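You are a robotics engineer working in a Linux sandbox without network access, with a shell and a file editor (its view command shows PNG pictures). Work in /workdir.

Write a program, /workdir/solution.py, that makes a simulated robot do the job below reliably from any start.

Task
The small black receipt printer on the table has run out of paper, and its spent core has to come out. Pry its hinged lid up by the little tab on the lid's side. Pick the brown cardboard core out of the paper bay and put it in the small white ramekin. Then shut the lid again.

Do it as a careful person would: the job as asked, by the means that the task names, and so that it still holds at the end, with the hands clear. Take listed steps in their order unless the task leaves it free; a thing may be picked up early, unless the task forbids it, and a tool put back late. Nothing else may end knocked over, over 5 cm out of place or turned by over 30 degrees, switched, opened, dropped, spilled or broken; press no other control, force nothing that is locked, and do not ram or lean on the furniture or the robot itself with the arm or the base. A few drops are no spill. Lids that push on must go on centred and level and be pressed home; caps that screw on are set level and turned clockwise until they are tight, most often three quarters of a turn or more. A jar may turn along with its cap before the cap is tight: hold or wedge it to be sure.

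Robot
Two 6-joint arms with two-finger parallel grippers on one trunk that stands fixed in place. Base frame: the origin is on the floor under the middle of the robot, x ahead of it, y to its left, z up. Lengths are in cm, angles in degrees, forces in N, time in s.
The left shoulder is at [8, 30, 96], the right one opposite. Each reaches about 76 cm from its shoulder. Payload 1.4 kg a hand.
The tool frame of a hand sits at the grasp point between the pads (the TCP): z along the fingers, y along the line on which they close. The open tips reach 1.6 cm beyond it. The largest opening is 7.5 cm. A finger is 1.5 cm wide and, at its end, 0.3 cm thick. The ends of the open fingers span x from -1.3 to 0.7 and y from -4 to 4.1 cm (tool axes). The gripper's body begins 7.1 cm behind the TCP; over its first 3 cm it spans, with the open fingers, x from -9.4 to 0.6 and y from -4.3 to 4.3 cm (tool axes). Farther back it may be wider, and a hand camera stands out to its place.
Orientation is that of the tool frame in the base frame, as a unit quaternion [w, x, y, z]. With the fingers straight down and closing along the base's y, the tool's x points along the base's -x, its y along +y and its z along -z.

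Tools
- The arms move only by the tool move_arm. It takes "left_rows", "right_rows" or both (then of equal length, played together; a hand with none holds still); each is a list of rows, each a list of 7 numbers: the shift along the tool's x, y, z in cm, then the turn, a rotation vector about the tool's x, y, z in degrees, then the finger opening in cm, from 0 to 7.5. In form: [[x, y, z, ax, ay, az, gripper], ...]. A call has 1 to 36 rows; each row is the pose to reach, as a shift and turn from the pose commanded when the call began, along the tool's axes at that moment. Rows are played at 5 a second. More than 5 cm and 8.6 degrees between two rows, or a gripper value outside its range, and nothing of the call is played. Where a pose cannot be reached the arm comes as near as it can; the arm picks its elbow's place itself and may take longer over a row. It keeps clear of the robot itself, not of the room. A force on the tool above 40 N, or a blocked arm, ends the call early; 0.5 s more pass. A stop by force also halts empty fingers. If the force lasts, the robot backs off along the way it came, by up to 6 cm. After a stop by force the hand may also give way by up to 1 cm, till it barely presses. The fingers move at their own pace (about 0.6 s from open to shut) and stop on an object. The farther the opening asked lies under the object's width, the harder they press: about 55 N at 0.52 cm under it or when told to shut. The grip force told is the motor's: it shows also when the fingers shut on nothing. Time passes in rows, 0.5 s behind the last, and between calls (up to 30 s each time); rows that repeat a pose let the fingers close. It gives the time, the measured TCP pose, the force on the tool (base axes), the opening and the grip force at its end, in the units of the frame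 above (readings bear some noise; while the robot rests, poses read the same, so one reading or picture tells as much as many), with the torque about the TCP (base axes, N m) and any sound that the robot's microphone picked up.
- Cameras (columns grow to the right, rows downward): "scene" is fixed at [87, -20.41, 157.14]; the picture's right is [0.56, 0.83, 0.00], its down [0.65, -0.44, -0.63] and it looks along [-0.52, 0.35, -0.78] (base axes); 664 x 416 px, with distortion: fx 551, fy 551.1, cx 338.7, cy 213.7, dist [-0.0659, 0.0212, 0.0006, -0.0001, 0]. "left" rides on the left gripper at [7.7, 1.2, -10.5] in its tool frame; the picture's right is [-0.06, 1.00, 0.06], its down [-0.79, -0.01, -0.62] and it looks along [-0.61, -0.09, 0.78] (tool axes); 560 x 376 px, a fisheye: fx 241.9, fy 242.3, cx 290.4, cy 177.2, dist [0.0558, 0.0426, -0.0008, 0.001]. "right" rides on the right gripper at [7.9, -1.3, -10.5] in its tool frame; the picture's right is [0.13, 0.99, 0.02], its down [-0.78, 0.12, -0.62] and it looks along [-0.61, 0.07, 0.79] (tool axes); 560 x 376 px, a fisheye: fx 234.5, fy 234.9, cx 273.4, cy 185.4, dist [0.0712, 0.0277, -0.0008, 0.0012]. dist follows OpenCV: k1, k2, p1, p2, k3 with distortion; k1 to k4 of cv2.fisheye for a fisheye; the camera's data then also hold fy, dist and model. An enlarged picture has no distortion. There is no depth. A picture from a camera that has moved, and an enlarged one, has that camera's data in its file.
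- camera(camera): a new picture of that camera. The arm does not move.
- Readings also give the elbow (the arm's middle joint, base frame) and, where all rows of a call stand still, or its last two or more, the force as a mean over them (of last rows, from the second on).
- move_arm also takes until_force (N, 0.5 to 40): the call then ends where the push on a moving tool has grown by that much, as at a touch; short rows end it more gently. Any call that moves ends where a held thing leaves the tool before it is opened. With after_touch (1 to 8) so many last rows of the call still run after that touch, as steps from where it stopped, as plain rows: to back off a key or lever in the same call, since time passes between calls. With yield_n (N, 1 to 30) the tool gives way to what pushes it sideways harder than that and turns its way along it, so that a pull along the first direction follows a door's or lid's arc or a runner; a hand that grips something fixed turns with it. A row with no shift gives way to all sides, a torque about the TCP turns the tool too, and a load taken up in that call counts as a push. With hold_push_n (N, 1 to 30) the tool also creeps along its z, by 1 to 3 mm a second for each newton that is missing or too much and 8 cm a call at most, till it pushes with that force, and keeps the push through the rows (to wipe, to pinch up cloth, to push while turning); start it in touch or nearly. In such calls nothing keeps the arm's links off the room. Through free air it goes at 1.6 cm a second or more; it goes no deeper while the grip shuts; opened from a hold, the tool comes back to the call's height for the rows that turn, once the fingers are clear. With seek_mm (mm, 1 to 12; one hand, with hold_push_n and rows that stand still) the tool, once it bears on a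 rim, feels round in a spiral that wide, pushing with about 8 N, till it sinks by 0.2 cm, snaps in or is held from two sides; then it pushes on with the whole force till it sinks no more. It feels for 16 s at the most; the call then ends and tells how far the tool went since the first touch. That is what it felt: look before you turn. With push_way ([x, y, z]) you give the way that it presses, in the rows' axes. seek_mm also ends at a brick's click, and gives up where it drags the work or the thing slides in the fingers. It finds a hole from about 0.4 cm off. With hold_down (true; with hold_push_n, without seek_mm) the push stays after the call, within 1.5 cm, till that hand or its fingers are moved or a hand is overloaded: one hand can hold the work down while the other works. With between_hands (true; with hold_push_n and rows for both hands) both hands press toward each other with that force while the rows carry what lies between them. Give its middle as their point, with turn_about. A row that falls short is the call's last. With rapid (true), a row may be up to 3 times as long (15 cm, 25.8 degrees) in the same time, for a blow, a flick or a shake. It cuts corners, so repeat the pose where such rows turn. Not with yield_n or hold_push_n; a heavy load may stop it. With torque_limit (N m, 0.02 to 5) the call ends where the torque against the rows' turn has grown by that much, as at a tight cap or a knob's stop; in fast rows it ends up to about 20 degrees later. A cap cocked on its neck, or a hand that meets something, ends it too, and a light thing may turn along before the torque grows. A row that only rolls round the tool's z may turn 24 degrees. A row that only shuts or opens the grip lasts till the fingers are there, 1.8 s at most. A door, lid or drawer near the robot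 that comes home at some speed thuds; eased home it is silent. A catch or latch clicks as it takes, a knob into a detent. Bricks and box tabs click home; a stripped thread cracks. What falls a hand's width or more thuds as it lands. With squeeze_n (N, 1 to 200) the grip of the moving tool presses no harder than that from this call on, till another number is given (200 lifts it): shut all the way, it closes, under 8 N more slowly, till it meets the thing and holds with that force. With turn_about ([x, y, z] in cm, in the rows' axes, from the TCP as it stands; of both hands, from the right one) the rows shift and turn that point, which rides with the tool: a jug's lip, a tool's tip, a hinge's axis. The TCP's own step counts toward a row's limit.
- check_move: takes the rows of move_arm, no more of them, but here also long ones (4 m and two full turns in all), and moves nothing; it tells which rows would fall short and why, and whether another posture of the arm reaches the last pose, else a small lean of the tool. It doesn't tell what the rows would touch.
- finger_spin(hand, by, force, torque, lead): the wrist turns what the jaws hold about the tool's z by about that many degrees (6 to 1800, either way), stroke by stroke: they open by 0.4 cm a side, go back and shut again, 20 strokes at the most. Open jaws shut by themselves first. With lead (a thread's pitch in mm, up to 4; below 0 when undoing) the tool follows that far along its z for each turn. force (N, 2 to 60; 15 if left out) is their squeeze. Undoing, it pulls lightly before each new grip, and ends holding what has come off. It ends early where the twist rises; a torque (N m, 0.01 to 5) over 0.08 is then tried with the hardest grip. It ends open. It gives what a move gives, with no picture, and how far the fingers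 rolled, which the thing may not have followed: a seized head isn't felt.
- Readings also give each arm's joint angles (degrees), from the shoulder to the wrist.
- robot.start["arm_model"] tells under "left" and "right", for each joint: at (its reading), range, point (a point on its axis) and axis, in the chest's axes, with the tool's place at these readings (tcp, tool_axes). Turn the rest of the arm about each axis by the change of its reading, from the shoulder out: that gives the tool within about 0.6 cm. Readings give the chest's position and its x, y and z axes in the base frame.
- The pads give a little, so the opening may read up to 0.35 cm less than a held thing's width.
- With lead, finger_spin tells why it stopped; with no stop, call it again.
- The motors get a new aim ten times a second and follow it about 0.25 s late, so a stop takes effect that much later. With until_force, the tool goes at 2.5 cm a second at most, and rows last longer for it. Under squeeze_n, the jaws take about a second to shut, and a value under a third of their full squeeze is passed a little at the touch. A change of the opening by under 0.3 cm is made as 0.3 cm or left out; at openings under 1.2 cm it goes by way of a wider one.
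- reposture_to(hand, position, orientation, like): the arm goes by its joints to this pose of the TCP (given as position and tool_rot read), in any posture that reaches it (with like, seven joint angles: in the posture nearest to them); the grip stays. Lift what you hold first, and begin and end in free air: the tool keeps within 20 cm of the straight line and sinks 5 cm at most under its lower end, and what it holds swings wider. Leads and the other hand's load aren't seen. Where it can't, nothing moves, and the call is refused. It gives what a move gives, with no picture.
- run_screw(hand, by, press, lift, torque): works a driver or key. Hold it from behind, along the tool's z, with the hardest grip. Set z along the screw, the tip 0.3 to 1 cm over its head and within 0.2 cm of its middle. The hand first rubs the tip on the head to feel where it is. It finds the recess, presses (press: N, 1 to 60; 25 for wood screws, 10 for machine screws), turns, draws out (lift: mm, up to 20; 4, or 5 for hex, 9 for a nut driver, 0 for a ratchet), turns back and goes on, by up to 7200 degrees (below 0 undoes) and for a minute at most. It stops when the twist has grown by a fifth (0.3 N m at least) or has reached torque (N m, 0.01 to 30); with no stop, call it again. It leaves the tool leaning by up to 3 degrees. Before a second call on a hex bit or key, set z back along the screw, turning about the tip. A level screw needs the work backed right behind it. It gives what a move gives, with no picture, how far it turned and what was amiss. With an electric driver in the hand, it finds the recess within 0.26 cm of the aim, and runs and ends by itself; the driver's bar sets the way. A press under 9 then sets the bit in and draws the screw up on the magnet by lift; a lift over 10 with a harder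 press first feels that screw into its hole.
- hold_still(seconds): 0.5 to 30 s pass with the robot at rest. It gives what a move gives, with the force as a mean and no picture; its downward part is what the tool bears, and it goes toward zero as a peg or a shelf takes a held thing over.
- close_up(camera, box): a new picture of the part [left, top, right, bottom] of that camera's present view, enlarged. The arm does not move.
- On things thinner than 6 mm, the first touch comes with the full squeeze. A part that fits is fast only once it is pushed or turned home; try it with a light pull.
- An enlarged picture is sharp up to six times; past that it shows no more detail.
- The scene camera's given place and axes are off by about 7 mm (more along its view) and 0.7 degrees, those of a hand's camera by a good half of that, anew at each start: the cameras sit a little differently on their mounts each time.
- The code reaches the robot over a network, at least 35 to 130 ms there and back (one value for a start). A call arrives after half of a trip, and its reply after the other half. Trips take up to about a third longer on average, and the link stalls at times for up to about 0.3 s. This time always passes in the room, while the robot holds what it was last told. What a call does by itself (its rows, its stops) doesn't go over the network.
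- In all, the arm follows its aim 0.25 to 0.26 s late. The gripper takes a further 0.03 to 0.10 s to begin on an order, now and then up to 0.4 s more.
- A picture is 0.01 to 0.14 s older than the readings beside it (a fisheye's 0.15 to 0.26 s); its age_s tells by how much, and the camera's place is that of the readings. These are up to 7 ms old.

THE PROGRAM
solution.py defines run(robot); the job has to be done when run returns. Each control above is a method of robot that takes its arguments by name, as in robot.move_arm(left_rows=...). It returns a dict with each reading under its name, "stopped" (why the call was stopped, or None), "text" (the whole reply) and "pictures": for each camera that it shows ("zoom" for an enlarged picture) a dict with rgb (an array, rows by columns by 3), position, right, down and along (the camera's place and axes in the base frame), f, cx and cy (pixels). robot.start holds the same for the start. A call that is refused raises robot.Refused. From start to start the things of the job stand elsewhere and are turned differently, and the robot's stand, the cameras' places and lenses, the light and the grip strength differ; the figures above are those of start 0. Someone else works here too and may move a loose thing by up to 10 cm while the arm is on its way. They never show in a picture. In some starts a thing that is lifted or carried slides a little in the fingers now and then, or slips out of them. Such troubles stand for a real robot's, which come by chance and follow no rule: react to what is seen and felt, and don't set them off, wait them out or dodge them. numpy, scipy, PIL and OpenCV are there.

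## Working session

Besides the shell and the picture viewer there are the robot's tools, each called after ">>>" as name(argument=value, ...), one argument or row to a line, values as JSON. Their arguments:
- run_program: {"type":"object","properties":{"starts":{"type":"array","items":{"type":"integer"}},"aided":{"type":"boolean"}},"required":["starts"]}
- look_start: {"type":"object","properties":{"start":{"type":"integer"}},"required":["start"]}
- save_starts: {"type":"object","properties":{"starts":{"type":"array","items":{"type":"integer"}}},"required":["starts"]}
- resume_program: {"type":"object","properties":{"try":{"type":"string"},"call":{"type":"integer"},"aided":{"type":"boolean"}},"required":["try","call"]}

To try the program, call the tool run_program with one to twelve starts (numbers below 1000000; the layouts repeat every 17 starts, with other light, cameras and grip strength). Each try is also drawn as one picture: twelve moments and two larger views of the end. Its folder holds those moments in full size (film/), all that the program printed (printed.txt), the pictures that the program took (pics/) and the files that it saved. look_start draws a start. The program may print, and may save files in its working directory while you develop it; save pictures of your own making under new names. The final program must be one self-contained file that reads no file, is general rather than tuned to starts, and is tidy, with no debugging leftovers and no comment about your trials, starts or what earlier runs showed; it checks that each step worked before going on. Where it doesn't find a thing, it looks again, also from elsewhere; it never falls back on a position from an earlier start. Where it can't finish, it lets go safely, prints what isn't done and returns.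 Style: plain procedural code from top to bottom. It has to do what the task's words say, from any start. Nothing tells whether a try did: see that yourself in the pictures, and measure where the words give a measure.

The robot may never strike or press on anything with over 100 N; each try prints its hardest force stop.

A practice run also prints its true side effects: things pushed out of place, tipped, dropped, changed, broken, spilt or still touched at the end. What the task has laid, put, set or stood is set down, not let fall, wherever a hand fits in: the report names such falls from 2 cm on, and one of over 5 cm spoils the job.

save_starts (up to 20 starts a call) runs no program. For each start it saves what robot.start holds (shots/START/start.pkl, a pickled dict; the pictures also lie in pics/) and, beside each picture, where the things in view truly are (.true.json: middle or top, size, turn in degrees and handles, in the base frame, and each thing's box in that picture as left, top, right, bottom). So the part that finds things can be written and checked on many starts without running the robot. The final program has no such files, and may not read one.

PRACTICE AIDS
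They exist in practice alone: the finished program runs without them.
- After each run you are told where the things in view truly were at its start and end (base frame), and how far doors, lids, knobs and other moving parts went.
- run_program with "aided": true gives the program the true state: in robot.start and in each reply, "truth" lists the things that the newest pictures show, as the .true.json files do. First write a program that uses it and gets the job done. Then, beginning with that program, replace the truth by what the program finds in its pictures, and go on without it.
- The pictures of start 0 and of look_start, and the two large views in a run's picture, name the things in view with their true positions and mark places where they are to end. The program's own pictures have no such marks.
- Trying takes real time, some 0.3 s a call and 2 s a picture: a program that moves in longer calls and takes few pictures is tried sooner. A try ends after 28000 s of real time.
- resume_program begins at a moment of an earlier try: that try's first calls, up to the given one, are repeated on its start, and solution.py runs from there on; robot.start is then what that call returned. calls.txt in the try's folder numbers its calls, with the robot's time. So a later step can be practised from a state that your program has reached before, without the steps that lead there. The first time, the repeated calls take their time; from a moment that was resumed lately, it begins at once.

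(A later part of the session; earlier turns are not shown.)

View /tmp/z8509.png

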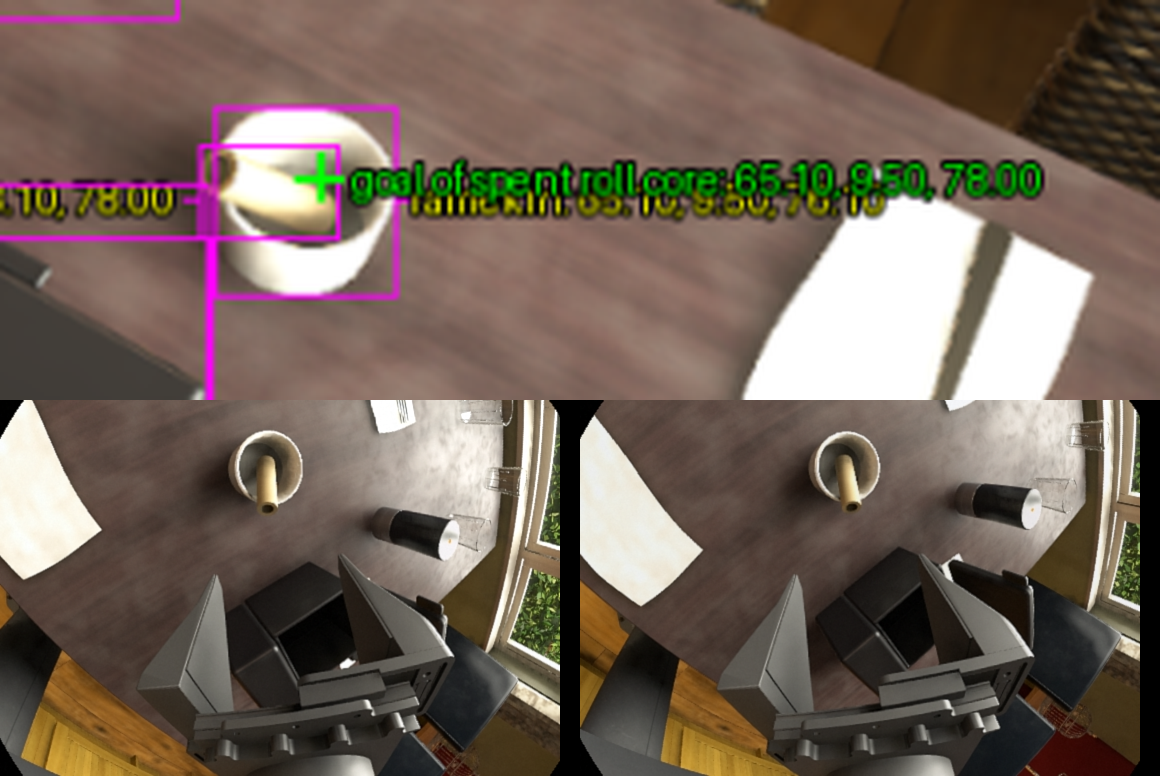

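>>> run_program(
  starts=[91237,148803,205519,333331,402877,486112,551960,627405,703318,790044,868271,954690],
)

```text
start 91237: the program ran to its end; ended at 250 s after 123 calls; force stops 1, the hardest at 40 N; side effects: none; picture: runs/031_start91237/film.png
truly, at the start (base frame, cm): receipt printer lid middle [57.6, -15.1, 85.5], turned to -0.0 degrees (shut 0.0, open 95.0); spent roll core middle [57.4, -15.1, 79.2], turned 174.0 degrees; ramekin middle [62.5, -1.0, 76.6], turned -103.0 degrees; napkin middle [39.0, 20.5, 74.6], its own corners [[45.8, 29.7, 74.6], [35.0, 30.9, 74.6], [32.5, 11.4, 74.6], [43.3, 10.1, 74.6]], 100% lying open; receipt printer feed button middle [45.2, -13.9, 81.5], slid to -0.0 (shut 0.0, open 0.2); receipt printer middle [54.4, -14.8, 80.4], turned -96.0 degrees; receipt printer cord middle [62.1, -24.6, 76.3]; receipt printer plug middle [64.0, -30.7, 76.7], turned 172.0 degrees; fork middle [66.0, -30.0, 74.8], turned -5.0 degrees; napkin middle [67.3, -29.7, 74.6], its own corners [[60.5, -39.0, 74.6], [71.2, -40.2, 74.6], [73.7, -20.6, 74.6], [62.9, -19.4, 74.5]], 100% lying open; table lantern middle [80.3, -12.2, 81.2], turned 175.0 degrees
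truly, at the end (base frame, cm): receipt printer lid middle [57.6, -15.1, 85.5], turned to -0.0 degrees (shut 0.0, open 95.0); spent roll core middle [62.3, -1.2, 78.6], turned -174.0 degrees; ramekin middle [62.5, -1.0, 76.6], turned -103.0 degrees; receipt printer feed button middle [45.2, -13.9, 81.5], slid to -0.0 (shut 0.0, open 0.2); napkin middle [39.0, 20.5, 74.6], its own corners [[45.8, 29.7, 74.6], [35.0, 30.9, 74.6], [32.5, 11.4, 74.6], [43.3, 10.1, 74.6]], 100% lying open; receipt printer middle [54.4, -14.8, 80.4], turned -95.0 degrees; receipt printer plug middle [64.0, -30.7, 76.7], turned 172.0 degrees; receipt printer cord middle [62.1, -24.6, 76.3]; fork middle [66.0, -30.0, 74.8], turned -5.0 degrees; napkin middle [67.3, -29.7, 74.6], its own corners [[60.5, -39.0, 74.6], [71.2, -40.2, 74.6], [73.7, -20.6, 74.6], [62.9, -19.4, 74.5]], 100% lying open
truly, parts that move: receipt printer lid turns from 0 (shut) to 95 (open) degrees: -0 at the start, -0 to 94.4 on the way, -0 at the end; receipt printer feed button slides from 0 (shut) to 2 (open) mm: -0 at the start, -0 to -0 on the way, -0 at the end
Done: the core is in the ramekin and the lid is shut.

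start 148803: the program ran to its end; ended at 242 s after 119 calls; force stops 0; side effects: none; picture: runs/031_start148803/film.png
truly, at the start (base frame, cm): receipt printer lid middle [61.2, -15.8, 86.2], turned to -0.0 degrees (shut 0.0, open 95.0); spent roll core middle [61.0, -15.8, 79.9], turned 177.0 degrees; ramekin middle [53.6, 7.2, 77.1], turned 140.0 degrees; napkin middle [41.0, 18.9, 75.2], its own corners [[47.3, 28.4, 75.2], [36.5, 29.2, 75.2], [35.0, 9.5, 75.2], [45.8, 8.8, 75.2]], 100% lying open; receipt printer feed button middle [48.8, -15.2, 82.1], slid to -0.0 (shut 0.0, open 0.2); receipt printer middle [58.0, -15.7, 81.1], turned -93.0 degrees; receipt printer cord middle [66.1, -25.0, 76.9]; receipt printer plug middle [68.3, -31.1, 77.4], turned 175.0 degrees; fork middle [70.3, -30.2, 75.4], turned -3.0 degrees; napkin middle [71.5, -29.9, 75.2], its own corners [[65.2, -39.5, 75.2], [76.0, -40.2, 75.2], [77.5, -20.6, 75.2], [66.7, -19.8, 75.2]], 100% lying open
truly, at the end (base frame, cm): receipt printer lid middle [61.2, -15.7, 86.2], turned to -0.0 degrees (shut 0.0, open 95.0); spent roll core middle [53.3, 7.0, 79.3], turned -157.0 degrees; ramekin middle [53.6, 7.2, 77.1], turned 140.0 degrees; receipt printer feed button middle [48.8, -15.2, 82.1], slid to -0.0 (shut 0.0, open 0.2); napkin middle [41.0, 18.9, 75.2], its own corners [[47.3, 28.4, 75.2], [36.5, 29.2, 75.2], [35.0, 9.5, 75.2], [45.8, 8.8, 75.2]], 100% lying open; receipt printer middle [58.0, -15.7, 81.1], turned -93.0 degrees; receipt printer cord middle [66.2, -25.0, 76.9]; receipt printer plug middle [68.3, -31.1, 77.4], turned 175.0 degrees
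truly, parts that move: receipt printer lid turns from 0 (shut) to 95 (open) degrees: -0 at the start, -0 to 93.8 on the way, -0 at the end; receipt printer feed button slides from 0 (shut) to 2 (open) mm: -0 at the start, -0 to -0 on the way, -0 at the end
Done: the core is in the ramekin and the lid is shut.

start 205519: the program ran to its end; ended at 242 s after 122 calls; force stops 0; side effects: none; picture: runs/031_start205519/film.png
truly, at the start (base frame, cm): receipt printer lid middle [60.4, -13.1, 86.2], turned to -0.0 degrees (shut 0.0, open 95.0); spent roll core middle [60.2, -13.1, 80.4], turned 176.0 degrees; ramekin middle [57.5, -0.4, 77.2], turned -11.0 degrees; napkin middle [40.9, 21.9, 75.2], its own corners [[47.4, 31.4, 75.2], [36.6, 32.3, 75.2], [34.7, 12.7, 75.2], [45.5, 11.7, 75.2]], 100% lying open; receipt printer feed button middle [48.0, -12.3, 82.1], slid to -0.0 (shut 0.0, open 0.2); receipt printer middle [57.2, -12.9, 81.1], turned -94.0 degrees; receipt printer cord middle [65.2, -22.5, 76.9]; receipt printer plug middle [67.2, -28.6, 77.4], turned 174.0 degrees; fork middle [69.2, -27.8, 75.4], turned -4.0 degrees; napkin middle [70.4, -27.5, 75.2], its own corners [[63.9, -36.9, 75.2], [74.7, -37.9, 75.2], [76.6, -18.2, 75.2], [65.8, -17.3, 75.2]], 100% lying open
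truly, at the end (base frame, cm): receipt printer lid middle [60.4, -13.1, 86.2], turned to -0.0 degrees (shut 0.0, open 95.0); spent roll core middle [57.4, -0.5, 79.8], turned -165.0 degrees; ramekin middle [57.5, -0.4, 77.2], turned -11.0 degrees; napkin middle [40.9, 21.9, 75.2], its own corners [[47.4, 31.4, 75.2], [36.6, 32.3, 75.2], [34.7, 12.7, 75.2], [45.5, 11.7, 75.2]], 100% lying open; receipt printer feed button middle [48.0, -12.3, 82.1], slid to -0.0 (shut 0.0, open 0.2); receipt printer middle [57.2, -12.9, 81.1], turned -94.0 degrees; receipt printer plug middle [67.2, -28.6, 77.4], turned 173.0 degrees; receipt printer cord middle [65.2, -22.5, 76.9]
truly, parts that move: receipt printer lid turns from 0 (shut) to 95 (open) degrees: -0 at the start, -0 to 92.9 on the way, -0 at the end; receipt printer feed button slides from 0 (shut) to 2 (open) mm: -0 at the start, -0 to -0 on the way, -0 at the end
Done: the core is in the ramekin and the lid is shut.

start 333331: the program ran to its end; ended at 243 s after 119 calls; force stops 0; side effects: none; picture: runs/031_start333331/film.png
truly, at the start (base frame, cm): receipt printer lid middle [59.9, -11.9, 87.0], turned to -0.0 degrees (shut 0.0, open 95.0); spent roll core middle [59.8, -11.9, 80.8], turned 175.0 degrees; ramekin middle [56.7, 4.9, 78.0], turned -65.0 degrees; napkin middle [40.8, 23.4, 76.0], its own corners [[47.5, 32.7, 76.0], [36.7, 33.8, 76.0], [34.5, 14.2, 76.0], [45.3, 13.1, 76.0]], 100% lying open; receipt printer feed button middle [47.6, -10.9, 83.0], slid to -0.0 (shut 0.0, open 0.2); receipt printer middle [56.8, -11.7, 81.9], turned -95.0 degrees; receipt printer cord middle [64.6, -21.3, 77.7]; receipt printer plug middle [66.6, -27.4, 78.2], turned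 173.0 degrees; fork middle [68.6, -26.6, 76.3], turned -5.0 degrees; napkin middle [69.9, -26.4, 76.0], its own corners [[63.2, -35.7, 76.0], [74.0, -36.8, 76.0], [76.1, -17.2, 76.0], [65.4, -16.1, 76.0]], 100% lying open
truly, at the end (base frame, cm): receipt printer lid middle [59.9, -11.9, 87.0], turned to -0.0 degrees (shut 0.0, open 95.0); spent roll core middle [56.9, 4.5, 80.3], turned -149.0 degrees; ramekin middle [56.7, 4.9, 78.0], turned -65.0 degrees; napkin middle [40.8, 23.4, 76.0], its own corners [[47.5, 32.7, 76.0], [36.7, 33.8, 76.0], [34.5, 14.2, 76.0], [45.3, 13.1, 76.0]], 100% lying open; receipt printer feed button middle [47.6, -10.9, 83.0], slid to -0.0 (shut 0.0, open 0.2); receipt printer middle [56.8, -11.7, 81.9], turned -95.0 degrees; receipt printer plug middle [66.6, -27.4, 78.2], turned 173.0 degrees; receipt printer cord middle [64.6, -21.3, 77.7]
truly, parts that move: receipt printer lid turns from 0 (shut) to 95 (open) degrees: -0 at the start, -0 to 92 on the way, -0 at the end; receipt printer feed button slides from 0 (shut) to 2 (open) mm: -0 at the start, -0 to -0 on the way, -0 at the end
Done: the core is in the ramekin and the lid is shut.

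start 402877: the program ran to its end; ended at 271 s after 128 calls; force stops 0; side effects: none; picture: runs/031_start402877/film.png
truly, at the start (base frame, cm): receipt printer lid middle [64.1, 1.3, 86.5], turned to -0.0 degrees (shut 0.0, open 95.0); ramekin middle [48.2, 8.0, 77.5], turned -53.0 degrees; napkin middle [25.5, 11.9, 75.6], its own corners [[23.3, 23.2, 75.6], [15.1, 16.2, 75.6], [27.7, 1.0, 75.6], [36.0, 8.1, 75.6]], 100% lying open; receipt printer feed button middle [54.9, -7.0, 82.5], slid to -0.0 (shut 0.0, open 0.2); napkin middle [66.7, 43.8, 75.6], its own corners [[64.5, 55.1, 75.6], [56.3, 48.1, 75.6], [68.9, 32.9, 75.6], [77.2, 40.0, 75.6]], 100% lying open; receipt printer middle [61.8, -0.8, 81.4], turned -49.0 degrees; fork middle [67.7, 45.2, 75.8], turned -136.0 degrees; table lantern middle [77.5, 19.9, 82.2], turned -138.0 degrees
truly, at the end (base frame, cm): receipt printer lid middle [64.1, 1.3, 86.5], turned to -0.0 degrees (shut 0.0, open 95.0); spent roll core middle [48.2, 7.7, 79.6], turned -142.0 degrees; ramekin middle [48.2, 8.0, 77.5], turned -53.0 degrees; napkin middle [25.5, 11.9, 75.6], its own corners [[23.3, 23.2, 75.6], [15.1, 16.2, 75.6], [27.7, 1.0, 75.6], [36.0, 8.1, 75.6]], 100% lying open; receipt printer feed button middle [54.9, -7.0, 82.5], slid to -0.0 (shut 0.0, open 0.2)
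truly, parts that move: receipt printer lid turns from 0 (shut) to 95 (open) degrees: -0 at the start, -0 to 91.4 on the way, -0 at the end; receipt printer feed button slides from 0 (shut) to 2 (open) mm: -0 at the start, -0 to -0 on the way, -0 at the end
Done: the core is in the ramekin and the lid is shut.

start 486112: the program ran to its end; ended at 252 s after 124 calls; force stops 0; side effects: none; picture: runs/031_start486112/film.png
truly, at the start (base frame, cm): receipt printer lid middle [60.1, -5.7, 86.2], turned to -0.0 degrees (shut 0.0, open 95.0); spent roll core middle [60.0, -5.7, 80.2], turned -179.0 degrees; ramekin middle [51.4, 10.2, 77.3], turned 145.0 degrees; napkin middle [37.5, 27.4, 75.3], its own corners [[43.1, 37.4, 75.3], [32.3, 37.3, 75.3], [32.2, 17.6, 75.3], [43.0, 17.6, 75.3]], 100% lying open; receipt printer feed button middle [47.7, -6.0, 82.2], slid to -0.0 (shut 0.0, open 0.2); receipt printer middle [57.0, -5.8, 81.1], turned -89.0 degrees; receipt printer plug middle [68.4, -20.5, 77.4], turned 179.0 degrees; receipt printer cord middle [65.8, -14.6, 77.0]; fork middle [70.3, -19.5, 75.5], turned 1.0 degrees; napkin middle [71.5, -19.1, 75.3], its own corners [[65.9, -29.1, 75.3], [76.7, -29.0, 75.3], [76.8, -9.3, 75.3], [66.0, -9.3, 75.2]], 100% lying open
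truly, at the end (base frame, cm): receipt printer lid middle [60.1, -5.7, 86.2], turned to -0.0 degrees (shut 0.0, open 95.0); spent roll core middle [51.3, 9.5, 79.6], turned -144.0 degrees; ramekin middle [51.4, 10.2, 77.3], turned 145.0 degrees; napkin middle [37.5, 27.4, 75.3], its own corners [[43.1, 37.4, 75.3], [32.3, 37.3, 75.3], [32.2, 17.6, 75.3], [43.0, 17.6, 75.3]], 100% lying open; receipt printer feed button middle [47.7, -6.1, 82.2], slid to -0.0 (shut 0.0, open 0.2); receipt printer middle [57.0, -5.8, 81.1], turned -89.0 degrees
truly, parts that move: receipt printer lid turns from 0 (shut) to 95 (open) degrees: -0 at the start, -0 to 93.8 on the way, -0 at the end; receipt printer feed button slides from 0 (shut) to 2 (open) mm: -0 at the start, -0 to -0 on the way, -0 at the end
Done: the core is in the ramekin and the lid is shut.

start 551960: the program ran to its end; ended at 244 s after 121 calls; force stops 0; side effects: none; picture: runs/031_start551960/film.png
truly, at the start (base frame, cm): receipt printer lid middle [63.5, -12.3, 85.1], turned to -0.0 degrees (shut 0.0, open 95.0); ramekin middle [49.2, -0.7, 76.1], turned 41.0 degrees; napkin middle [40.6, 20.6, 74.1], its own corners [[46.2, 30.6, 74.1], [35.3, 30.5, 74.1], [35.4, 10.7, 74.1], [46.2, 10.9, 74.1]], 100% lying open; receipt printer feed button middle [51.1, -12.8, 81.0], slid to -0.0 (shut 0.0, open 0.2); receipt printer middle [60.3, -12.5, 80.0], turned -88.0 degrees; receipt printer cord middle [69.2, -21.2, 75.8]; receipt printer plug middle [71.8, -27.0, 76.3], turned 180.0 degrees; fork middle [73.8, -26.0, 74.4], turned 2.0 degrees; napkin middle [75.0, -25.6, 74.1], its own corners [[69.4, -35.7, 74.1], [80.2, -35.5, 74.1], [80.2, -15.8, 74.1], [69.4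, -15.9, 74.1]], 100% lying open
truly, at the end (base frame, cm): receipt printer lid middle [63.5, -12.3, 85.1], turned to -0.0 degrees (shut 0.0, open 95.0); spent roll core middle [49.1, -1.3, 78.4], turned -156.0 degrees; ramekin middle [49.2, -0.7, 76.1], turned 41.0 degrees; napkin middle [40.6, 20.6, 74.1], its own corners [[46.2, 30.6, 74.1], [35.3, 30.5, 74.1], [35.4, 10.7, 74.1], [46.2, 10.9, 74.1]], 100% lying open; receipt printer feed button middle [51.1, -12.8, 81.0], slid to -0.0 (shut 0.0, open 0.2); receipt printer middle [60.4, -12.5, 80.0], turned -88.0 degrees
truly, parts that move: receipt printer lid turns from 0 (shut) to 95 (open) degrees: -0 at the start, -0 to 93.4 on the way, -0 at the end; receipt printer feed button slides from 0 (shut) to 2 (open) mm: -0 at the start, -0 to -0 on the way, -0 at the end
Done: the core is in the ramekin and the lid is shut.

start 627405: the program ran to its end; ended at 251 s after 123 calls; force stops 0; side effects: none; picture: runs/031_start627405/film.png
truly, at the start (base frame, cm): receipt printer lid middle [59.0, -14.0, 85.1], turned to -0.0 degrees (shut 0.0, open 95.0); ramekin middle [60.3, 8.8, 76.3], turned -178.0 degrees; receipt printer plug middle [54.9, -30.4, 76.3], turned 136.0 degrees; receipt printer cord middle [57.0, -24.3, 75.8]; fork middle [57.0, -31.0, 74.4], turned -42.0 degrees; napkin middle [58.1, -31.5, 74.1], its own corners [[47.1, -34.9, 74.1], [55.1, -42.3, 74.1], [68.7, -28.0, 74.1], [60.8, -20.6, 74.1]], 100% lying open; receipt printer middle [56.6, -11.9, 80.0], turned -132.0 degrees; receipt printer feed button middle [49.7, -5.7, 81.1], slid to -0.0 (shut 0.0, open 0.2); napkin middle [65.1, 25.6, 74.1], its own corners [[76.1, 29.1, 74.1], [68.2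, 36.4, 74.1], [54.5, 22.1, 74.1], [62.5, 14.8, 74.1]], 100% lying open; table lantern middle [79.0, -25.2, 80.8], turned 138.0 degrees
truly, at the end (base frame, cm): receipt printer lid middle [59.0, -14.0, 85.1], turned to -0.0 degrees (shut 0.0, open 95.0); spent roll core middle [59.7, 8.3, 78.8], turned 127.0 degrees; ramekin middle [60.3, 8.8, 76.3], turned -178.0 degrees; receipt printer plug middle [54.9, -30.4, 76.3], turned 136.0 degrees; receipt printer cord middle [57.0, -24.3, 75.8]; fork middle [57.0, -31.0, 74.4], turned -42.0 degrees; napkin middle [58.1, -31.5, 74.1], its own corners [[47.1, -34.9, 74.1], [55.1, -42.3, 74.1], [68.7, -28.0, 74.1], [60.8, -20.6, 74.1]], 100% lying open; receipt printer feed button middle [49.7, -5.7, 81.1], slid to -0.0 (shut 0.0, open 0.2); receipt printer middle [56.6, -11.9, 80.0], turned -132.0 degrees; napkin middle [65.1, 25.6, 74.1], its own corners [[76.1, 29.1, 74.1], [68.2, 36.4, 74.1], [54.5, 22.1, 74.1], [62.5, 14.8, 74.1]], 100% lying open
truly, parts that move: receipt printer lid turns from 0 (shut) to 95 (open) degrees: -0 at the start, -0 to 83.2 on the way, -0 at the end; receipt printer feed button slides from 0 (shut) to 2 (open) mm: -0 at the start, -0 to -0 on the way, -0 at the end
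Done: the core is in the ramekin and the lid is shut.

start 703318: the program ran to its end; ended at 280 s after 130 calls; force stops 0; side effects: none; picture: runs/031_start703318/film.png
truly, at the start (base frame, cm): receipt printer lid middle [64.1, 1.3, 86.5], turned to -0.0 degrees (shut 0.0, open 95.0); ramekin middle [48.2, 8.0, 77.5], turned -53.0 degrees; napkin middle [25.5, 11.9, 75.6], its own corners [[23.3, 23.2, 75.6], [15.1, 16.2, 75.6], [27.7, 1.0, 75.6], [36.0, 8.1, 75.6]], 100% lying open; receipt printer feed button middle [54.9, -7.0, 82.5], slid to -0.0 (shut 0.0, open 0.2); napkin middle [66.7, 43.8, 75.6], its own corners [[64.5, 55.1, 75.6], [56.3, 48.1, 75.6], [68.9, 32.9, 75.6], [77.2, 40.0, 75.6]], 100% lying open; receipt printer middle [61.8, -0.8, 81.4], turned -49.0 degrees; fork middle [67.7, 45.2, 75.8], turned -136.0 degrees; table lantern middle [77.5, 19.9, 82.2], turned -138.0 degrees
truly, at the end (base frame, cm): receipt printer lid middle [64.1, 0.7, 86.5], turned to -0.0 degrees (shut 0.0, open 95.0); spent roll core middle [47.8, 7.3, 79.6], turned -130.0 degrees; ramekin middle [48.2, 8.0, 77.5], turned -53.0 degrees; napkin middle [25.5, 11.9, 75.6], its own corners [[23.3, 23.2, 75.6], [15.1, 16.2, 75.6], [27.7, 1.0, 75.6], [36.0, 8.1, 75.6]], 100% lying open; receipt printer feed button middle [54.5, -7.2, 82.5], slid to -0.0 (shut 0.0, open 0.2); receipt printer middle [61.7, -1.4, 81.4], turned -51.0 degrees
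truly, parts that move: receipt printer lid turns from 0 (shut) to 95 (open) degrees: -0 at the start, -0 to 95 on the way, -0 at the end; receipt printer feed button slides from 0 (shut) to 2 (open) mm: -0 at the start, -0 to -0 on the way, -0 at the end
Done: the core is in the ramekin and the lid is shut.

start 790044: the program ran to its end; ended at 245 s after 124 calls; force stops 0; side effects: none; picture: runs/031_start790044/film.png
truly, at the start (base frame, cm): receipt printer lid middle [59.0, -14.0, 85.1], turned to -0.0 degrees (shut 0.0, open 95.0); ramekin middle [60.3, 8.8, 76.3], turned -178.0 degrees; receipt printer plug middle [54.9, -30.4, 76.3], turned 136.0 degrees; receipt printer cord middle [57.0, -24.3, 75.8]; fork middle [57.0, -31.0, 74.4], turned -42.0 degrees; napkin middle [58.1, -31.5, 74.1], its own corners [[47.1, -34.9, 74.1], [55.1, -42.3, 74.1], [68.7, -28.0, 74.1], [60.8, -20.6, 74.1]], 100% lying open; receipt printer middle [56.6, -11.9, 80.0], turned -132.0 degrees; receipt printer feed button middle [49.7, -5.7, 81.1], slid to -0.0 (shut 0.0, open 0.2); napkin middle [65.1, 25.6, 74.1], its own corners [[76.1, 29.1, 74.1], [68.2, 36.4, 74.1], [54.5, 22.1, 74.1], [62.5, 14.8, 74.1]], 100% lying open; table lantern middle [79.0, -25.2, 80.8], turned 138.0 degrees
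truly, at the end (base frame, cm): receipt printer lid middle [59.0, -14.0, 85.1], turned to -0.0 degrees (shut 0.0, open 95.0); spent roll core middle [60.6, 8.5, 78.8], turned 139.0 degrees; ramekin middle [60.3, 8.8, 76.3], turned -178.0 degrees; receipt printer plug middle [54.9, -30.4, 76.3], turned 136.0 degrees; receipt printer cord middle [57.0, -24.3, 75.8]; fork middle [57.0, -31.0, 74.4], turned -42.0 degrees; napkin middle [58.1, -31.5, 74.1], its own corners [[47.1, -34.9, 74.1], [55.1, -42.3, 74.1], [68.7, -28.0, 74.1], [60.8, -20.6, 74.1]], 100% lying open; receipt printer feed button middle [49.7, -5.7, 81.1], slid to -0.0 (shut 0.0, open 0.2); receipt printer middle [56.6, -11.9, 80.0], turned -132.0 degrees; napkin middle [65.1, 25.6, 74.1], its own corners [[76.1, 29.1, 74.1], [68.2, 36.4, 74.1], [54.5, 22.1, 74.1], [62.5, 14.8, 74.1]], 100% lying open
truly, parts that move: receipt printer lid turns from 0 (shut) to 95 (open) degrees: -0 at the start, -0 to 89.9 on the way, -0 at the end; receipt printer feed button slides from 0 (shut) to 2 (open) mm: -0 at the start, -0 to -0 on the way, -0 at the end
Done: the core is in the ramekin and the lid is shut.

start 868271: the program ran to its end; ended at 237 s after 116 calls; force stops 0; side effects: none; picture: runs/031_start868271/film.png
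truly, at the start (base frame, cm): receipt printer lid middle [59.0, -8.6, 86.8], turned to -0.0 degrees (shut 0.0, open 95.0); spent roll core middle [58.8, -8.6, 80.9], turned 174.0 degrees; ramekin middle [45.9, 11.1, 78.0], turned -135.0 degrees; napkin middle [40.7, 27.1, 75.8], its own corners [[47.5, 36.3, 75.8], [36.8, 37.6, 75.8], [34.2, 18.0, 75.8], [44.9, 16.7, 75.8]], 100% lying open; receipt printer feed button middle [46.6, -7.4, 82.7], slid to -0.0 (shut 0.0, open 0.2); receipt printer middle [55.8, -8.3, 81.7], turned -96.0 degrees; receipt printer plug middle [65.3, -24.3, 78.0], turned 172.0 degrees; receipt printer cord middle [63.5, -18.1, 77.5]; fork middle [67.4, -23.5, 76.0], turned -6.0 degrees; napkin middle [68.6, -23.3, 75.8], its own corners [[61.7, -32.5, 75.8], [72.5, -33.8, 75.8], [75.1, -14.2, 75.8], [64.3, -12.9, 75.8]], 100% lying open
truly, at the end (base frame, cm): receipt printer lid middle [59.0, -8.6, 86.8], turned to -0.0 degrees (shut 0.0, open 95.0); spent roll core middle [46.0, 10.6, 80.4], turned -146.0 degrees; ramekin middle [45.9, 11.1, 78.0], turned -135.0 degrees; napkin middle [40.7, 27.1, 75.8], its own corners [[47.5, 36.3, 75.8], [36.8, 37.6, 75.8], [34.2, 18.0, 75.8], [44.9, 16.7, 75.8]], 100% lying open; receipt printer feed button middle [46.6, -7.4, 82.7], slid to -0.0 (shut 0.0, open 0.2); receipt printer middle [55.8, -8.3, 81.7], turned -96.0 degrees; receipt printer plug middle [65.3, -24.3, 78.0], turned 172.0 degrees; receipt printer cord middle [63.5, -18.1, 77.5]
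truly, parts that move: receipt printer lid turns from 0 (shut) to 95 (open) degrees: -0 at the start, -0 to 92.8 on the way, -0 at the end; receipt printer feed button slides from 0 (shut) to 2 (open) mm: -0 at the start, -0 to -0 on the way, -0 at the end
Done: the core is in the ramekin and the lid is shut.

start 954690: the program ran to its end; ended at 244 s after 119 calls; force stops 0; side effects: none; picture: runs/031_start954690/film.png
truly, at the start (base frame, cm): receipt printer lid middle [63.5, -12.3, 85.1], turned to -0.0 degrees (shut 0.0, open 95.0); ramekin middle [49.2, -0.7, 76.1], turned 41.0 degrees; napkin middle [40.6, 20.6, 74.1], its own corners [[46.2, 30.6, 74.1], [35.3, 30.5, 74.1], [35.4, 10.7, 74.1], [46.2, 10.9, 74.1]], 100% lying open; receipt printer feed button middle [51.1, -12.8, 81.0], slid to -0.0 (shut 0.0, open 0.2); receipt printer middle [60.3, -12.5, 80.0], turned -88.0 degrees; receipt printer cord middle [69.2, -21.2, 75.8]; receipt printer plug middle [71.8, -27.0, 76.3], turned 180.0 degrees; fork middle [73.8, -26.0, 74.4], turned 2.0 degrees; napkin middle [75.0, -25.6, 74.1], its own corners [[69.4, -35.7, 74.1], [80.2, -35.5, 74.1], [80.2, -15.8, 74.1], [69.4, -15.9, 74.1]], 100% lying open
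truly, at the end (base frame, cm): receipt printer lid middle [63.5, -12.3, 85.1], turned to -0.0 degrees (shut 0.0, open 95.0); spent roll core middle [48.9, -1.0, 78.4], turned -163.0 degrees; ramekin middle [49.2, -0.7, 76.1], turned 41.0 degrees; napkin middle [40.6, 20.6, 74.1], its own corners [[46.2, 30.6, 74.1], [35.3, 30.5, 74.1], [35.4, 10.7, 74.1], [46.2, 10.9, 74.1]], 100% lying open; receipt printer feed button middle [51.1, -12.8, 81.0], slid to -0.0 (shut 0.0, open 0.2); receipt printer middle [60.3, -12.5, 80.0], turned -88.0 degrees
truly, parts that move: receipt printer lid turns from 0 (shut) to 95 (open) degrees: -0 at the start, -0 to 93.5 on the way, -0 at the end; receipt printer feed button slides from 0 (shut) to 2 (open) mm: -0 at the start, -0 to -0 on the way, -0 at the end
Done: the core is in the ramekin and the lid is shut.
```

```bash
cd /workdir && cmp solution.py solution_v7.py && echo same; grep -n "^import\|^from\|print(" solution.py; cat runs/029_*/printed.txt runs/030_*/printed.txt runs/031_*/printed.txt | sort | uniq -c
```

```text
same
8:import contextlib
9:import itertools
11:import cv2
12:import numpy as np
13:from scipy.spatial.distance import cdist
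14:from scipy.spatial.transform import Rotation
1265:            print(f"Stopped: {trouble}. Not done: " + ", ".join(words for _, words in steps[number:]) + ".")
1267:    print("Done: the core is in the ramekin and the lid is shut.")
     36 Done: the core is in the ramekin and the lid is shut.
```

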